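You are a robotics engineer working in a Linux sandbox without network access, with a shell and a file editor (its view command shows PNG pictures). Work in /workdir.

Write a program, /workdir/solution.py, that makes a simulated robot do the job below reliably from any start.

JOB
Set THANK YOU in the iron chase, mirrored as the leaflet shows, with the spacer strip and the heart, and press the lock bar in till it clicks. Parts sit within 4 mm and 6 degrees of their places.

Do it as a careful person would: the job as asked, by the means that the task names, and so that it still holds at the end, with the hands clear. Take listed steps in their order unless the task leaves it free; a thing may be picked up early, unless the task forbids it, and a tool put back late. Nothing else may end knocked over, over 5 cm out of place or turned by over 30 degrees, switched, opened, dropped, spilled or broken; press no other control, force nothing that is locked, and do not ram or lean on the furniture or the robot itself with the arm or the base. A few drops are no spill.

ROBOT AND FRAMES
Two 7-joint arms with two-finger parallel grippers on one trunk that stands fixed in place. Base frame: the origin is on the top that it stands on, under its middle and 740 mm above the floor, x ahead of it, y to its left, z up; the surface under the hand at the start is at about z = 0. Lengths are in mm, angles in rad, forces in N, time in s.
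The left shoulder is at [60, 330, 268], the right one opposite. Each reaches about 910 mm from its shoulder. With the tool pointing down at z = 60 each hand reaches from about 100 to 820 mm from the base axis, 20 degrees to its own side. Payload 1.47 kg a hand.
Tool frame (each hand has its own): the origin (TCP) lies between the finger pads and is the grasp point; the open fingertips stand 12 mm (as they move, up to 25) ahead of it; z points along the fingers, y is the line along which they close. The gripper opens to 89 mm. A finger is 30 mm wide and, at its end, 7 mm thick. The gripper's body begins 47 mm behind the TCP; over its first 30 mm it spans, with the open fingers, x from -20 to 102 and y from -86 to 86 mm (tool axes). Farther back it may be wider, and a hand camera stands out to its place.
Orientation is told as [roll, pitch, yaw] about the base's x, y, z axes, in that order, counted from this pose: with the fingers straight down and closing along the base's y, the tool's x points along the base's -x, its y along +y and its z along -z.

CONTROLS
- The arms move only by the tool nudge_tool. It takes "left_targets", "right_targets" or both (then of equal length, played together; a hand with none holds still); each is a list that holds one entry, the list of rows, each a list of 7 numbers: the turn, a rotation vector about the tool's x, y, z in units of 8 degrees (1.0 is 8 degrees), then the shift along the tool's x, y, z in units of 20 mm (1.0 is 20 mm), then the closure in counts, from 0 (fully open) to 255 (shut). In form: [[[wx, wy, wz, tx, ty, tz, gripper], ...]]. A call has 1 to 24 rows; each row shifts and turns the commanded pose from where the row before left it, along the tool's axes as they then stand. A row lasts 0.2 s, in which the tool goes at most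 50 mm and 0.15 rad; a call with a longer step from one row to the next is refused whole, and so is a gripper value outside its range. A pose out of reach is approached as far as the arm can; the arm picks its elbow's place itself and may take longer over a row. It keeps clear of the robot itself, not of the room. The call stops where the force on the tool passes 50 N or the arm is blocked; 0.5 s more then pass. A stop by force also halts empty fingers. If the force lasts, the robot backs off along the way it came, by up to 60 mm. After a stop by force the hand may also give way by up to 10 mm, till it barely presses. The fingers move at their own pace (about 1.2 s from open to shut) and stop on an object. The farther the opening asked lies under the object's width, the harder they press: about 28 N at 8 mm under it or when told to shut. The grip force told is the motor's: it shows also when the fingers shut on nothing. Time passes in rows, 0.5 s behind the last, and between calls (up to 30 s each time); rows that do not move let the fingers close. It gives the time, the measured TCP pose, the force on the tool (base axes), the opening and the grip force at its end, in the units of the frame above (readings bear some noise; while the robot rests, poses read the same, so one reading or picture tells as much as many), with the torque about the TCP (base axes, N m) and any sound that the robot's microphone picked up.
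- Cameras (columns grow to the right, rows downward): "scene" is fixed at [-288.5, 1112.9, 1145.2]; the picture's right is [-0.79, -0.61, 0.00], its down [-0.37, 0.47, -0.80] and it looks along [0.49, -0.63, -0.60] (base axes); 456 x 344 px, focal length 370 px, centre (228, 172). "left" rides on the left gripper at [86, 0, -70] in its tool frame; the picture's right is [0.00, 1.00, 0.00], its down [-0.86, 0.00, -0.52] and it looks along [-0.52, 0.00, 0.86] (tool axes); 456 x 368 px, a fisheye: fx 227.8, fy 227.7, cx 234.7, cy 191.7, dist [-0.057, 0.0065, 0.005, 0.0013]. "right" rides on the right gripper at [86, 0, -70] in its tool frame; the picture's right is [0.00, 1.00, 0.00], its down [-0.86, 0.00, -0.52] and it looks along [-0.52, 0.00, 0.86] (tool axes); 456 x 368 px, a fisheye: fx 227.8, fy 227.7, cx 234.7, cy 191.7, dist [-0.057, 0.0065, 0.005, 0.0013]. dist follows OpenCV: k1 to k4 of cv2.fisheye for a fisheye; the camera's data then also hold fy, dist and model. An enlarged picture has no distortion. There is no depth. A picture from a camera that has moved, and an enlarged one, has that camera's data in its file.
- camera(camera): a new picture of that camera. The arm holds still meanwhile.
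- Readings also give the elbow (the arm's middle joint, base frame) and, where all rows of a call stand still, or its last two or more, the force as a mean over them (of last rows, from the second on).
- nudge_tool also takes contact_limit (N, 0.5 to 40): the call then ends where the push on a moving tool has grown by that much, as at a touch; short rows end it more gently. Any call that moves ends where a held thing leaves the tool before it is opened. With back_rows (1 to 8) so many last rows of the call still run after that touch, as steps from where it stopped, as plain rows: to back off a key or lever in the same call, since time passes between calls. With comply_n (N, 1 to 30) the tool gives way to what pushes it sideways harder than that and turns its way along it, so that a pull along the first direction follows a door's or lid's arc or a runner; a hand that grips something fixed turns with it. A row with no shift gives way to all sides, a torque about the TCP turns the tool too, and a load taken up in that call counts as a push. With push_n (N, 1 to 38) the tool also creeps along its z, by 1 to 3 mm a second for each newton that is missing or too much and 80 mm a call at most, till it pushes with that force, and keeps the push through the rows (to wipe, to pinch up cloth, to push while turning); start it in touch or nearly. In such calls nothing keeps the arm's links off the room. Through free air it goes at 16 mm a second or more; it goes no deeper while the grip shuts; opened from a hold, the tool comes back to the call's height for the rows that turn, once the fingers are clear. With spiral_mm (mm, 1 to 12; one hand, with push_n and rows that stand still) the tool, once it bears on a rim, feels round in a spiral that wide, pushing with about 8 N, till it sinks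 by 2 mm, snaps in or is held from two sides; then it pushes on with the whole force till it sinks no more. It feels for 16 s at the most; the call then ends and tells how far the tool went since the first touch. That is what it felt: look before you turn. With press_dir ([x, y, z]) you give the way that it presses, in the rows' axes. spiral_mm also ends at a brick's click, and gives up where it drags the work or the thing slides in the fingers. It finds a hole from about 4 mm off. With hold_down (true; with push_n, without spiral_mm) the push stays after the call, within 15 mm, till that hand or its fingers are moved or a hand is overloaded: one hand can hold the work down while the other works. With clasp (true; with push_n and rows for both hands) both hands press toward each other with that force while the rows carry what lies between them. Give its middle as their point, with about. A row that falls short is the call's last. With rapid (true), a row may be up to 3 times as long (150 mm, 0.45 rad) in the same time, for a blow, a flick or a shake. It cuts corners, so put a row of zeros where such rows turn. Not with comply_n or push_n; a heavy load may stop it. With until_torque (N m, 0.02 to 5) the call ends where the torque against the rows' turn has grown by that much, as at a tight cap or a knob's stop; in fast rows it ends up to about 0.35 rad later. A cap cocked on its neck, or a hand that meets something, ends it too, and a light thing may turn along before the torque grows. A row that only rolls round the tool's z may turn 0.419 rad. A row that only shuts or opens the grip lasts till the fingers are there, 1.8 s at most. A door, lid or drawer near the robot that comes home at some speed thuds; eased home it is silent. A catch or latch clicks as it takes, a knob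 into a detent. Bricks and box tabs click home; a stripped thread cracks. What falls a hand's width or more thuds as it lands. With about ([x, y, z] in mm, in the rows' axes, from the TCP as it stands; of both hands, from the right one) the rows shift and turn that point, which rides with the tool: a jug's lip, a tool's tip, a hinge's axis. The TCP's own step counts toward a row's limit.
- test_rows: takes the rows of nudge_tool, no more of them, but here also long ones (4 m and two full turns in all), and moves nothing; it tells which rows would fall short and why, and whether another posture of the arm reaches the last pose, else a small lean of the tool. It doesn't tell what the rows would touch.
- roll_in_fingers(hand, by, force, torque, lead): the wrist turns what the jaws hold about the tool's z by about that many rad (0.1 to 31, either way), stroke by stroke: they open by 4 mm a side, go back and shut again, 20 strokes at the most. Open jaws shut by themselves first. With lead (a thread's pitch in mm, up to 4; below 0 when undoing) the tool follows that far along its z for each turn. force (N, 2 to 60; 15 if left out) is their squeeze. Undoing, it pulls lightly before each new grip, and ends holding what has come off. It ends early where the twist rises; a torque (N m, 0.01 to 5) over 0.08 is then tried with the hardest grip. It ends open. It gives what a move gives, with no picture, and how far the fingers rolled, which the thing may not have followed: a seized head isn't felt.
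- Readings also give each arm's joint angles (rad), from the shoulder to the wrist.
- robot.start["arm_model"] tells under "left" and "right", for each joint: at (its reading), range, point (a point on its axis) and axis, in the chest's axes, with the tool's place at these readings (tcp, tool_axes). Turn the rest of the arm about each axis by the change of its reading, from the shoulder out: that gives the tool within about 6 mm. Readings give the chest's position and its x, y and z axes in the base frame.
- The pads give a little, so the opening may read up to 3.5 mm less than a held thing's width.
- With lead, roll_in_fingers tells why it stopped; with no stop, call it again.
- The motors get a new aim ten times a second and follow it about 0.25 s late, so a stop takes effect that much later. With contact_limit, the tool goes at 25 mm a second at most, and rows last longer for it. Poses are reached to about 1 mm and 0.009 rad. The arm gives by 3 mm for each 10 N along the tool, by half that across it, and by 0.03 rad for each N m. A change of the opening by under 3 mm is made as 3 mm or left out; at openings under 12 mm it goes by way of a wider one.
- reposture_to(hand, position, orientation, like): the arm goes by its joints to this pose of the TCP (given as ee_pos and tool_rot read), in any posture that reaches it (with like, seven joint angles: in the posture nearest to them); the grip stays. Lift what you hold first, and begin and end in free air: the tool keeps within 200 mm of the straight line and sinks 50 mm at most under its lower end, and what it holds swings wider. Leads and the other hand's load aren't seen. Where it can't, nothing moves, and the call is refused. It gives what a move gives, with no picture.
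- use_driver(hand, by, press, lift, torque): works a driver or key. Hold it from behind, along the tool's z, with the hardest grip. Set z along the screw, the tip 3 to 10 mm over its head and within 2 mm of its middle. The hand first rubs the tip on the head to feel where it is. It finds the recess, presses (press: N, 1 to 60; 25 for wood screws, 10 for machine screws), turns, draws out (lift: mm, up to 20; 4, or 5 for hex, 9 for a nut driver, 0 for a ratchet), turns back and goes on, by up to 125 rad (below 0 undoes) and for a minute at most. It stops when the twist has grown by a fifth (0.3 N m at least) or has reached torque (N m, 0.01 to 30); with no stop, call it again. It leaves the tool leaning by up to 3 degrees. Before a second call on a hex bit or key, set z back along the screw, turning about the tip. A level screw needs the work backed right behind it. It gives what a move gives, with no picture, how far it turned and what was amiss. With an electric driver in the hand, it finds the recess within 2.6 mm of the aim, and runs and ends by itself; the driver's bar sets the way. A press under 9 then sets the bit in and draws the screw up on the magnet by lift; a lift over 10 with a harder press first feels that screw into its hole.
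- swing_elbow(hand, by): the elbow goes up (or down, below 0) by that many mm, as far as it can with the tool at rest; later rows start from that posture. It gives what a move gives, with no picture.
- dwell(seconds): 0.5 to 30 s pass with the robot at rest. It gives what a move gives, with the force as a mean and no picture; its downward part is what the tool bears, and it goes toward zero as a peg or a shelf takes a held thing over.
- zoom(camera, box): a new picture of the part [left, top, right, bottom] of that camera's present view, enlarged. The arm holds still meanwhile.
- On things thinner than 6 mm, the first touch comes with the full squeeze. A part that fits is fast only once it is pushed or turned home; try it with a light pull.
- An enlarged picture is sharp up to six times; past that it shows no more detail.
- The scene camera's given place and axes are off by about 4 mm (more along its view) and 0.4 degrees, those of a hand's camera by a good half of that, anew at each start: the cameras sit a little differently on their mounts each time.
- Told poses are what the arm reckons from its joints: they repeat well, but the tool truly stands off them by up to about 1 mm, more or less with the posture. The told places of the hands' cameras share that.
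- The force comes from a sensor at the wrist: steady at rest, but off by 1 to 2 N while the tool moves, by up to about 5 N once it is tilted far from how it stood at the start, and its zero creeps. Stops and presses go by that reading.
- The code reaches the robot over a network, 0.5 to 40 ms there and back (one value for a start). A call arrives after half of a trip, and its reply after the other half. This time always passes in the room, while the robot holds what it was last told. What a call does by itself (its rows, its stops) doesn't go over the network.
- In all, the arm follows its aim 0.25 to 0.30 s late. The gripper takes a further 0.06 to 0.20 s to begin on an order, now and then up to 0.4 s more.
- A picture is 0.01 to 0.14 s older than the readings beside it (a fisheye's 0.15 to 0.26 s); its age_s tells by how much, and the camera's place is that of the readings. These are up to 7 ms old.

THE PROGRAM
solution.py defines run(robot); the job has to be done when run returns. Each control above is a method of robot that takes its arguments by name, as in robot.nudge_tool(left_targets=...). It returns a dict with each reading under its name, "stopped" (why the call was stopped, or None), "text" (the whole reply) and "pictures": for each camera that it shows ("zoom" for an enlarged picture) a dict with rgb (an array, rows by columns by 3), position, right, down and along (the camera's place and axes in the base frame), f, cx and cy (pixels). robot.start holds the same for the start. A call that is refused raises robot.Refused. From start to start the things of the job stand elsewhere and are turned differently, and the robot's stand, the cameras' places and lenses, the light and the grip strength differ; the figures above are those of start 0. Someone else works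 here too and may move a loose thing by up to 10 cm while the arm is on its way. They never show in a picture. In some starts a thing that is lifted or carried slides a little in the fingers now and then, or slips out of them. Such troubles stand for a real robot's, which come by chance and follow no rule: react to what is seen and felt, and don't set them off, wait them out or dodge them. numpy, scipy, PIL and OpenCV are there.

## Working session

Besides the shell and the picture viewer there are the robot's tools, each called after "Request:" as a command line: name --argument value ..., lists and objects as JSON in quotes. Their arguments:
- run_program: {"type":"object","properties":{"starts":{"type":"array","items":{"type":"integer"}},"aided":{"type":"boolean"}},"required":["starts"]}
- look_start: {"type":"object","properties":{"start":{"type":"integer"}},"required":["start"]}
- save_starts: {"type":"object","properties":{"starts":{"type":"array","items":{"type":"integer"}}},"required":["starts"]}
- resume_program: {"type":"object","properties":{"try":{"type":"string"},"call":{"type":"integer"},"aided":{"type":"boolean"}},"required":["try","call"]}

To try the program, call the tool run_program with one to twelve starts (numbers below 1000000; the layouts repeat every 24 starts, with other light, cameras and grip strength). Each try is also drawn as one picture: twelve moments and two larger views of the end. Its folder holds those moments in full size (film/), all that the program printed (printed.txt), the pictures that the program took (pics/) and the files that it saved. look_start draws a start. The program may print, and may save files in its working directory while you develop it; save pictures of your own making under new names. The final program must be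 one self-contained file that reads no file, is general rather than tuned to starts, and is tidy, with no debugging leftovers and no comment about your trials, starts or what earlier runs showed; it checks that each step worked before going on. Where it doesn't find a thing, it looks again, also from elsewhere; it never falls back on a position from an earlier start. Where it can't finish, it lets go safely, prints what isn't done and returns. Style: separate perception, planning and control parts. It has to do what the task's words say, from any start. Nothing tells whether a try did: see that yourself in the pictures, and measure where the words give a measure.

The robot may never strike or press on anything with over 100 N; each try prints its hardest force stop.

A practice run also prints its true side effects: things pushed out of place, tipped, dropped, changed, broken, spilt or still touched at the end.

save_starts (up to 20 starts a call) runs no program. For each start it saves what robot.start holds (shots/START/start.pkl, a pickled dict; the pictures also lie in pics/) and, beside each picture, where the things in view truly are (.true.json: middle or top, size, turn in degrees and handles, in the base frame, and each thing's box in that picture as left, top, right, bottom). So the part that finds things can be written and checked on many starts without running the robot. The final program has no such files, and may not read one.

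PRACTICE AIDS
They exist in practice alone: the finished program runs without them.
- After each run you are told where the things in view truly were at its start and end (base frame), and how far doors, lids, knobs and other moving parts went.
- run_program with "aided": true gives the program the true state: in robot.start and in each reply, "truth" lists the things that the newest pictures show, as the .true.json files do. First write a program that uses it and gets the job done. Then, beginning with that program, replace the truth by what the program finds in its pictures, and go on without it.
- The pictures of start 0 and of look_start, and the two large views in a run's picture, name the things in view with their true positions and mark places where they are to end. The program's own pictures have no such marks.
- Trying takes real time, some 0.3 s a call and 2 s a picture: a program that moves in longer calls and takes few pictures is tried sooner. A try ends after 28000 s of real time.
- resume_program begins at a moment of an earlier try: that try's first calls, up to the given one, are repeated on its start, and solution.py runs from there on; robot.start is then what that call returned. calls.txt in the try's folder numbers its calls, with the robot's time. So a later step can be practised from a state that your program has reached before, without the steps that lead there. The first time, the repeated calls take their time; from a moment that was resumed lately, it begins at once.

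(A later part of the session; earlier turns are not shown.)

```bash
cd /workdir && wc -l src/*.py && cat src/a_geometry.py
```

```text
   250 src/a_geometry.py
   287 src/b1_fitting.py
   502 src/b2_search.py
   138 src/c_kinematics.py
   423 src/d_planning.py
   125 src/e_control.py
   436 src/f_job.py
  2161 total
"""Sets THANK YOU, mirrored, in the iron chase and presses the lock bar home.

Lengths are in mm, angles in rad, poses are 4 x 4 matrices.  The file has five
parts: geometry and models, perception, planning, control, and the job itself.
"""
from contextlib import suppress
from copy import copy
from dataclasses import dataclass, field, replace
from functools import cache
from itertools import product

import cv2
import numpy as np
from scipy.spatial.transform import Rotation

# =============================================================================
# Geometry and models
# =============================================================================

X, Y, Z = np.eye(3)
TOOL_DOWN = np.diag([-1.0, 1.0, -1.0])
CORNERS = np.array([(x, y, z) for x in (-1, 1) for y in (-1, 1) for z in (-1, 1)], float)


def rotation(vector):
    return cv2.Rodrigues(np.asarray(vector, float))[0]


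def rotation_vector(matrix):
    return Rotation.from_matrix(matrix).as_rotvec()


def pose(position=(0, 0, 0), axes=np.eye(3)):
    result = np.eye(4)
    result[:3, :3], result[:3, 3] = axes, position
    return result


def turn(vector):
    return pose(axes=rotation(vector))


def inverse(frame):
    return pose(-frame[:3, :3].T @ frame[:3, 3], frame[:3, :3].T)


def apply(frame, points):
    return np.asarray(points, float) @ frame[:3, :3].T + frame[:3, 3]


def unit(vectors):
    return vectors / (np.linalg.norm(vectors, axis=-1, keepdims=True) + 1e-12)


def wrap(angle):
    return (angle + np.pi) % (2 * np.pi) - np.pi


def distance(a, b):
    """The shift and the angle between two poses."""
    return (np.linalg.norm(a[:3, 3] - b[:3, 3]),
            np.linalg.norm(rotation_vector(a[:3, :3].T @ b[:3, :3])))


def tool_pose(position, yaw, pitch=0.0):
    """Fingers down; at yaw 0 the camera is on the robot's side of the hand."""
    return pose(position, rotation(yaw * Z) @ rotation(pitch * Y) @ TOOL_DOWN)


def heading(frame):
    return np.arctan2(frame[1, 0], frame[0, 0])


def upper_axis(frame):
    """Which of a frame's own six directions points up most."""
    k = np.argmax(abs(frame[2, :3]))
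    return np.eye(3)[k] * np.sign(frame[2, k])


def raised(frame, height):
    return pose(max(height - frame[2, 3], 0) * Z) @ frame


def box(low, high):
    """A box is a pose and half its size."""
    return pose((np.array(low) + high) / 2), abs(np.array(high) - low) / 2


def placed(frame, boxes):
    return [(frame @ middle, half) for middle, half in boxes]


def grown(boxes, margin):
    return [(middle, half + margin) for middle, half in boxes]


def arc(x, y, radius, first, last, steps=8):
    angles = np.radians(np.linspace(first, last, steps + 1))
    return [(x + radius * np.cos(a), y + radius * np.sin(a)) for a in angles]


def heart_outline():
    t = np.linspace(2 * np.pi, 0, 28, endpoint=False)
    height = 13 * np.cos(t) - 5 * np.cos(2 * t) - 2 * np.cos(3 * t) - np.cos(4 * t)
    return list(zip(17.1 * np.sin(t) ** 3, 1.15 * height + 2.5))


def rectangle(x0, y0, x1, y1):
    return [(x0, y0), (x1, y0), (x1, y1), (x0, y1)]


@dataclass(eq=False)
class Shape:
    """A box about its middle (x wide, y toward the head, z up).

    The face outlines, counter-clockwise and holes clockwise, stand `relief` above it.
    A `reversible` part looks the same when it is turned end for end.
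    """
    name: str
    size: tuple
    face: list = field(default_factory=list)
    relief: float = 0.0
    reversible: bool = False
    bevel: float = 0.6

    def __post_init__(self):
        self.half = np.array(self.size) / 2
        self.face = [np.array(outline, float) for outline in self.face]
        self.boxes = [box(-self.half, self.half)]
        if self.relief:
            x, y, z = self.half - (2, 2.5, 0)
            self.boxes.append(box((-x, -y, z), (x, y, z + self.relief)))

    def corners(self, frame, margin=0.0):
        return apply(frame, CORNERS * (self.half + margin))


def block(name, width, *face, reversible=False):
    return Shape(name, (width, 42.0, 20.0), list(face), 3.3, reversible)


BLOCKS = {shape.name: shape for shape in (
    block("T", 27.0, [(-11.5, 18.5), (-11.5, 12.3), (-3.2, 12.3), (-3.2, -18.5), (3.2, -18.5),
                      (3.2, 12.3), (11.5, 12.3), (11.5, 18.5)]),
    block("H", 28.0, [(-12, 18.5), (-12, -18.5), (-5.8, -18.5), (-5.8, -3.1), (5.8, -3.1),
                      (5.8, -18.5), (12, -18.5), (12, 18.5), (5.8, 18.5), (5.8, 3.1),
                      (-5.8, 3.1), (-5.8, 18.5)], reversible=True),
    block("A", 30.0, [(-3.4, 18.5), (-13, -18.5), (-6.5, -18.5), (-4.4, -10.5), (4.4, -10.5),
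                      (6.5, -18.5), (13, -18.5), (3.4, 18.5)],
          [(0, 6.5), (2.9, -4.7), (-2.9, -4.7)]),
    block("N", 29.0, [(-12.5, 18.5), (-12.5, -18.5), (-5.4, -18.5), (6.3, 5.3), (6.3, -18.5),
                      (12.5, -18.5), (12.5, 18.5), (5.4, 18.5), (-6.3, -5.3), (-6.3, 18.5)],
          reversible=True),
    block("K", 26.0, [(-11, 18.5), (-1.6, 1.6), (-11, -18.5), (-4.3, -18.5), (2.2, -4.7),
                      (4.8, -4.7), (4.8, -18.5), (11, -18.5), (11, 18.5), (4.8, 18.5), (4.8, 3),
                      (-4.4, 18.5)]),
    block("Y", 28.5, [(-12.25, 18.5), (-3.3, -1.8), (-3.3, -18.5), (3.3, -18.5), (3.3, -1.8),
                      (12.25, 18.5), (5.5, 18.5), (0, 6.3), (-5.5, 18.5)]),
    block("O", 30.5, arc(0, 5.25, 13.25, 0, 180) + arc(0, -5.25, 13.25, 180, 360),
          arc(0, 5.25, 7.05, 180, 0) + arc(0, -5.25, 7.05, 360, 180), reversible=True),
    block("U", 27.5, [(-11.75, 18.5)] + arc(0, -6.75, 11.75, 180, 360)
          + [(11.75, 18.5), (5.55, 18.5)] + arc(0, -6.75, 5.55, 360, 180) + [(-5.55, 18.5)]),
    block("heart", 53.5, heart_outline(), arc(21.45, 0, 2.5, 0, 315, 7),
          arc(-21.45, 0, 2.5, 0, 315, 7)),
    block("L", 22.5, [(3.05, 18.5), (3.05, -12.3), (-9.25, -12.3), (-9.25, -18.5),
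                      (9.25, -18.5), (9.25, 18.5)]),
    block("E", 24.5, [(-10.25, 18.5), (-10.25, 12.3), (4.05, 12.3), (4.05, 3.1), (-7, 3.1),
                      (-7, -3.1), (4.05, -3.1), (4.05, -12.3), (-10.25, -12.3), (-10.25, -18.5),
                      (10.25, -18.5), (10.25, 18.5)]),
)}
SPACER = Shape("spacer", (140.0, 9.0, 18.0), reversible=True)
LOCK_BAR = Shape("lock bar", (138.0, 16.0, 21.0),
                 [rectangle(20, -2, 60, 2), rectangle(-60, -2, -20, 2)], reversible=True, bevel=2.0)
CHASE = Shape("chase", (168.0, 136.0, 19.0), [rectangle(-26.4, 57, 26.4, 66.8)])
STRIPS = (SPACER, LOCK_BAR)

BED = np.array([71.15, 55.15])          # half the room inside the chase
BED_Z = 4.0 - CHASE.half[2]             # its floor, from the chase's middle
RIM_HEIGHT = 15.0                       # over the floor
RIM_BEVEL = 0.3
MAT_TOP = 8.0
TABLE = box((-900, -1200, -50), (1200, 1200, 0))
# The leaflet's steps: lines from the head to the foot, each from right to left (mirrored).
LINES = ([BLOCKS[name] for name in "THANK"], [SPACER],
         [BLOCKS[name] for name in ("Y", "O", "U", "heart")], [LOCK_BAR])
STEPS = [shape for line in LINES for shape in line]
# What room is left in the full chase, along a line and across the lines.
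PLAY = 2 * BED - (SPACER.size[0], sum(line[0].size[1] for line in LINES))

FINGER_HALF_WIDTH = 15.0
FINGER_THICKNESS = 7.0
FULLY_OPEN = 88.8
CAMERA_IN_TOOL = pose((86, 0, -70), np.array([[0, -0.857, -0.515], [1, 0, 0], [0, -0.515, 0.857]]))


def fingertip(opening):
    """How far the fingertips stand ahead of the TCP; their links swing on an arc."""
    return np.sqrt(55.0 ** 2 - (opening / 2 - 8.5) ** 2) - 30.4


def finger_boxes(opening):
    inner, tip, x = opening / 2, fingertip(opening), FINGER_HALF_WIDTH
    boxes = []
    for sign in (1, -1):
        boxes += [box((-x, sign * inner, tip - 17), (x, sign * (inner + FINGER_THICKNESS), tip)),
                  box((-x, sign * inner, tip - 42), (x, sign * (inner + 14), tip - 17)),
                  box((-19, sign * inner, -47), (19, sign * (inner + 36), tip - 38))]
    return boxes


def hand_boxes(opening):
    """The fingers, and with a little to spare the gripper's body, the camera and the wrist."""
    width = max(opening / 2 + 44, 58)
    return finger_boxes(opening) + [box((-23, -width, -80), (23, width, -44)),
                                    box((0, -45, -110), (105, 45, -44)),
                                    box((-50, -58, -260), (50, 58, -77))]


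def lying(shape, up):
    """A part's pose on the plane z = 0 with its side `up` on top."""
    return pose((shape.half @ abs(up) + shape.relief * (up[2] < 0)) * Z,
                rotation(np.cross(up, Z) * np.pi / 2 if up[2] > -1 else np.pi * X))


def neighbours(shape):
    """The parts to the right of a part in its line, and the lines above it."""
    k = [shape in line for line in LINES].index(True)
    return LINES[k][:LINES[k].index(shape)], LINES[:k]


def slot_of(shape):
    """A part's place in the chase, with all parts pushed to the head and to the right."""
    before, above = neighbours(shape)
    x = BED[0] - sum(other.size[0] for other in before) - shape.half[0] if shape.relief else 0.0
    y = BED[1] - sum(line[0].size[1] for line in above) - shape.half[1]
    return pose((x, y, BED_Z + shape.half[2]))


def chase_boxes():
    x, y, z = CHASE.half
    return [box((-x, -y, -z), (x, y, BED_Z))] + [
        wall for sign in (1, -1) for wall in (box((sign * BED[0], -y, -z), (sign * x, y, z)),
                                              box((-x, sign * BED[1], -z), (x, sign * y, z)))]


def nearest_twin(shape, frame, reference):
    """Of the poses in which a part looks the same, the one nearest the reference."""
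    axes = np.eye(3) if not shape.face else [Z] if shape.reversible else []
    return min([frame] + [frame @ turn(np.pi * axis) for axis in axes],
               key=lambda twin: distance(twin, reference)[1])
```

```bash
cd /workdir && cat src/b1_fitting.py
```

```text
# =============================================================================
# Perception
# =============================================================================

class View:
    """An undistorted picture and the pose of the camera that took it."""

    def __init__(self, picture, mount_error=np.eye(4)):
        left, _, right = np.linalg.svd(np.c_[picture["right"], picture["down"], picture["along"]])
        self.frame = pose(picture["position"], left @ right) @ mount_error
        self.eye = self.frame[:3, 3]
        self.focal = picture["f"]
        self.centre = np.array([picture["cx"], picture["cy"]]) - 0.5
        self.rgb = np.asarray(picture["rgb"], np.float32)
        self.tones = np.sqrt(cv2.GaussianBlur(self.rgb, (0, 0), 0.8) + 4)

    def project(self, points):
        local = (points - self.eye) @ self.frame[:3, :3]
        return local[..., :2] / np.maximum(local[..., 2:], 1.0) * self.focal + self.centre

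    def shows(self, pixels, border=2):
        return ((pixels > border) & (pixels < np.array(self.rgb.shape[1::-1]) - 1 - border)).all(-1)

    def pixels_per_mm(self, point):
        return self.focal / max((point - self.eye) @ self.frame[:3, 2], 1.0)


def sample(image, pixels):
    return cv2.remap(image, pixels.astype(np.float32), None, cv2.INTER_LINEAR,
                     borderMode=cv2.BORDER_REPLICATE)


@dataclass
class Edges:
    """Points on a model's visible edges, each with the edge's direction.

    Where `polar` is set, the picture gets brighter toward the right of that direction.
    """
    points: np.ndarray
    tangents: np.ndarray
    polar: np.ndarray

    def __add__(self, other):
        return Edges(np.r_[self.points, other.points], np.r_[self.tangents, other.tangents],
                     np.r_[self.polar, other.polar])

    def __getitem__(self, chosen):
        return Edges(self.points[chosen], self.tangents[chosen], self.polar[chosen])


def line_edges(lines, spacing, margin=0.0, polar=False):
    points, tangents = [np.zeros((0, 3))], [np.zeros((0, 3))]
    for start, end in np.array(lines, float):
        length = np.linalg.norm(end - start)
        count = max(int((length - 2 * margin) / spacing), 1)
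        along = length / 2 + (np.arange(count) - (count - 1) / 2) * spacing
        tangents.append(np.tile(unit(end - start), (count, 1)))
        points.append(start + along[:, None] * tangents[-1])
    points = np.vstack(points)
    return Edges(points, np.vstack(tangents), np.full(len(points), polar))


def outline_edges(outlines, height, spacing, margin=0.0, polar=False):
    return line_edges([((*a, height), (*b, height)) for outline in outlines
                       for a, b in zip(outline, np.roll(outline, -1, 0))], spacing, margin, polar)


@cache
def sharp_box_edges(shape):
    """A box's edges, and the normals of the two faces that meet at each point."""
    edges, normals = line_edges([], 1), []
    for along in np.eye(3):
        for first, second in ((1, 1), (1, -1), (-1, 1), (-1, -1)):
            a, b = first * np.roll(along, 1), second * np.roll(along, 2)
            line = line_edges([((a + b - along) * shape.half, (a + b + along) * shape.half)],
                              min(shape.half @ along / 6, 5.0), 1 + shape.bevel)
            edges += line
            normals += [(a, b)] * len(line.points)
    return edges, np.array(normals)


def box_edges(shape, eye):
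    """The edges of a slightly rounded box, as they appear from the eye."""
    edges, normals = sharp_box_edges(shape)
    sight, corner = unit(eye - edges.points), normals.sum(1)
    facing = (normals * sight[:, None]).sum(2)
    bulge = unit(np.where(facing.min(1)[:, None] > 0, corner, np.cross(edges.tangents, sight)))
    bulge *= np.sign((bulge * corner).sum(1))[:, None]
    if shape is LOCK_BAR:       # its steel mirrors the table well before it curves out of sight
        bulge = unit(bulge + corner)
    points = edges.points + shape.bevel * (bulge - corner)
    shown = facing.max(1) > 0.25 if shape in STRIPS else (
        (facing.max(1) > 0.06) & ((facing.min(1) < 0) | (facing.min(1) > 0.08)))
    return Edges(points, edges.tangents, edges.polar)[shown]


@cache
def face_picture(shape, per_mm=8):
    """The shape's face from above, head up: 1 on the glyph, 0 beside it."""
    width, length = np.ceil(2 * shape.half[:2] * per_mm).astype(int)
    corners = [np.round(16 * per_mm * (shape.half[:2] + outline * (1, -1)) - 8).astype(np.int32)
               for outline in shape.face]
    return cv2.fillPoly(np.zeros((length, width), np.uint8), corners, 1, shift=4).astype(np.float32)


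def on_glyph(shape, points):
    pixels = 8 * (shape.half[:2] + points[None, :, :2] * (1, -1))
    return sample(face_picture(shape), pixels)[0] > 0.5


@cache
def face_edges(shape):
    return outline_edges(shape.face, shape.half[2], 2.0, 0.3, polar=shape is not CHASE)


def glyph_edges(shape, eye):
    """Where the dark, raised glyph borders on the bright body of its block."""
    edges = face_edges(shape)
    outward = np.cross(edges.tangents, Z)
    sight = eye - edges.points
    rise = shape.relief * sight / sight[:, 2:]
    wall_shows = (outward * sight).sum(1) > 0
    behind = edges.points + 0.7 * outward + np.where(wall_shows[:, None], rise, -rise)
    clear = ~on_glyph(shape, behind) & (abs(behind[:, :2]) < shape.half[:2] - 0.3).all(1)
    points = edges.points + np.outer(~wall_shows, shape.relief * Z)
    return Edges(points, edges.tangents, edges.polar)[clear]


@cache
def wall_edges(inner):
    """The top and the foot of the chase's outer or inner walls."""
    half = BED + RIM_BEVEL if inner else CHASE.half[:2] - RIM_BEVEL
    outline = np.array(rectangle(*-half, *half))[::-1 if inner else 1]
    return [outline_edges([outline], height, 3.0, 3.0, True)
            for height in (CHASE.half[2], -CHASE.half[2] + RIM_BEVEL)]


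def chase_edges(eye):
    """The chase is darker than what lies behind it, and its rim brighter than its walls."""
    edges = face_edges(CHASE)
    for inner in (False, True):
        top, foot = wall_edges(inner)
        lean = (np.cross(top.tangents, Z) * unit(eye - top.points)).sum(1)
        edges += top[lean < -0.15 * inner] + replace(top, tangents=-top.tangents)[lean > 0.08]
        if not inner:
            edges += foot[lean > 0]
    return edges


def face_shows(shape, eye):
    return bool(shape.face) and unit(eye - shape.half[2] * Z)[2] > 0.25


def visible_edges(shape, eye):
    if shape is CHASE:
        return chase_edges(eye)
    edges = box_edges(shape, eye)
    if face_shows(shape, eye) and not shape.relief:
        edges += face_edges(shape)
    elif face_shows(shape, eye):
        sight = eye - edges.points
        for height in shape.half[2] + np.array([0.0, 0.5, 1.0]) * shape.relief:
            ahead = np.maximum(height - edges.points[:, 2:], 0) / sight[:, 2:]
            clear = ~on_glyph(shape, edges.points + ahead * sight)
            edges, sight = edges[clear], sight[clear]
        edges += glyph_edges(shape, eye)
    return edges


def hidden(points, eye, boxes):
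    """Which of the points lie behind one of the boxes, each a pose and half its size."""
    result = np.zeros(len(points), bool)
    for frame, half in boxes:
        start = apply(inverse(frame), points)
        ray = apply(inverse(frame), eye) - start + 1e-9
        low, high = (-half - start) / ray, (half - start) / ray
        enter, leave = np.minimum(low, high).max(1), np.maximum(low, high).min(1)
        result |= (enter < leave) & (leave > 0) & (enter < 1)
    return result


def find_edges(view, edges, frame, reach):
    """Searches across each edge; gives the edge's normal, the offset in pixels and the contrast."""
    points = apply(frame, edges.points)
    pixels = view.project(points)
    along = unit(view.project(points + edges.tangents @ frame[:3, :3].T) - pixels)
    across = np.c_[-along[:, 1], along[:, 0]]
    step = max(reach / 12, 0.5)
    offsets = np.arange(-np.ceil(reach / step) - 2, np.ceil(reach / step) + 2.5) * step
    line = pixels[:, None] + across[:, None] * offsets[:, None]
    profile = sum(sample(view.tones, line + k * along[:, None]) for k in (-2.5, 0, 2.5)) / 3
    slope = profile[:, 4:] - profile[:, :-4] if step < 0.6 else profile[:, 3:-1] - profile[:, 1:-3]
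    contrast = np.where(edges.polar[:, None], slope @ np.array([0.8, 0.55, 0.2]),
                        np.linalg.norm(slope, axis=2))
    offsets = offsets[2:-2]
    peak = (contrast[:, 1:-1] >= contrast[:, :-2]) & (contrast[:, 1:-1] >= contrast[:, 2:])
    best = (peak * contrast[:, 1:-1] * np.exp(-(offsets[1:-1] / reach) ** 2)).argmax(1)
    rows = np.arange(len(best))
    before, top, after = (contrast[rows, best + k] for k in range(3))
    offset = offsets[best + 1] + step * np.clip(
        0.5 * (before - after) / (before - 2 * top + after - 1e-9), -1, 1)
    return across, offset, top * (peak[rows, best] & view.shows(pixels))


@dataclass
class Fit:
    frame: np.ndarray
    score: float        # the share of the model's edges that the pictures confirm
    count: int = 0      # how many edge points were in view

    @property
    def evidence(self):
        return self.count * (self.score - 0.5)


def edges_in_view(views, model, frame, boxes):
    seen = []
    for view in views:
        edges = model(apply(inverse(frame), view.eye))
        points = apply(frame, edges.points)
        edges = edges[view.shows(view.project(points)) & ~hidden(points, view.eye, boxes)]
        if len(edges.points) > 3:
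            seen.append((view, edges))
    return seen


def fit_edges(views, model, guess, reaches, slack=(10.0, 10.0, 10.0, 0.5, 0.5, 0.5), boxes=()):
    """Moves a model, within about `slack` of the guess, onto the edges in the pictures.

    `model` gives the edges for an eye in the model's frame; `reaches` are the search
    widths in mm, round by round; `boxes` may hide parts of it.
    """
    frame, stiffness = guess.copy(), np.diag(1 / np.square(slack))
    for count, reach in enumerate(reaches):
        if count % 3 == 0:
            seen = edges_in_view(views, model, frame, boxes)
            if not seen:
                return Fit(guess, 0.0)
        slopes, errors, weights = [], [], []
        for view, edges in seen:
            width = max(reach * view.pixels_per_mm(frame[:3, 3]), 1.5)
            across, offset, contrast = find_edges(view, edges, frame, width)
            points = apply(frame, edges.points)
            moved = view.project(points + 0.1 * frame[:3, :3].T[:, None]) - view.project(points)
            gradient = (moved * across).sum(2).T / 0.1
            slopes.append(np.c_[gradient, np.cross(edges.points, gradient)] / width)
            errors.append(offset / width)
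            weights.append(np.clip(contrast / 0.7 - 0.2, 0, 1) * (1 + edges.polar))
        slopes, errors, weights = np.vstack(slopes), np.hstack(errors), np.hstack(weights)
        drift = inverse(guess) @ frame
        drift = np.r_[drift[:3, 3], cv2.Rodrigues(drift[:3, :3])[0].ravel()]
        step = np.zeros(6)
        for _ in range(4):
            weighted = slopes.T * weights / (1 + ((errors - slopes @ step) / 0.35) ** 2)
            step = np.linalg.solve(weighted @ slopes + stiffness,
                                   weighted @ errors - stiffness @ drift)
        frame = frame @ pose(step[:3], rotation(step[3:]))
    confirmed = []
    for view, edges in seen:
        scale = view.pixels_per_mm(frame[:3, 3])
        _, offset, contrast = find_edges(view, edges, frame, max(1.5 * scale, 4.0))
        confirmed += list(np.clip(contrast / 0.4 - 0.3, 0, 1)
                          * np.exp(-(offset / max(0.5 * scale, 1.6)) ** 2))
    return Fit(frame, np.mean(confirmed), len(confirmed))


def fit_shape(views, shape, guess, reach=2.5, **options):
    marks = np.r_[shape.corners(guess), [guess[:3, 3]]]
    views = [view for view in views if view.shows(view.project(marks)).any()]
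    reaches = [*np.geomspace(reach, 0.6, 7), 0.6, 0.6]
    return fit_edges(views, lambda eye: visible_edges(shape, eye), guess, reaches, **options)


def camera_mount_error(view, tool, opening):
    """How the camera sits on its mount, from the outline of the open fingers; None if unclear."""
    y, tip = opening / 2, fingertip(opening)
    lines = np.array([((-14.3, y, tip - 24), (-14.3, y, tip - 4)),
                      ((-11.3, y, tip - 0.7), (11.3, y, tip - 0.7)),
                      ((13.5, y + 3, tip), (13.5, y + 6, tip)),
                      ((15, y + 7, tip - 4), (15, y + 7, tip - 15))])
    edges = line_edges([*lines[:, ::-1], *lines * (1, -1, 1)], 1.0, polar=True)
    fit = fit_edges([view], lambda eye: edges, tool, [7, 6, 5, 4, 3, 2, 1.5, 1, 0.7, 0.6, 0.5],
                    slack=(8, 8, 8, 0.006, 0.006, 0.006))
    if fit.score > 0.65:
        return inverse(view.frame) @ tool @ inverse(fit.frame) @ view.frame
```

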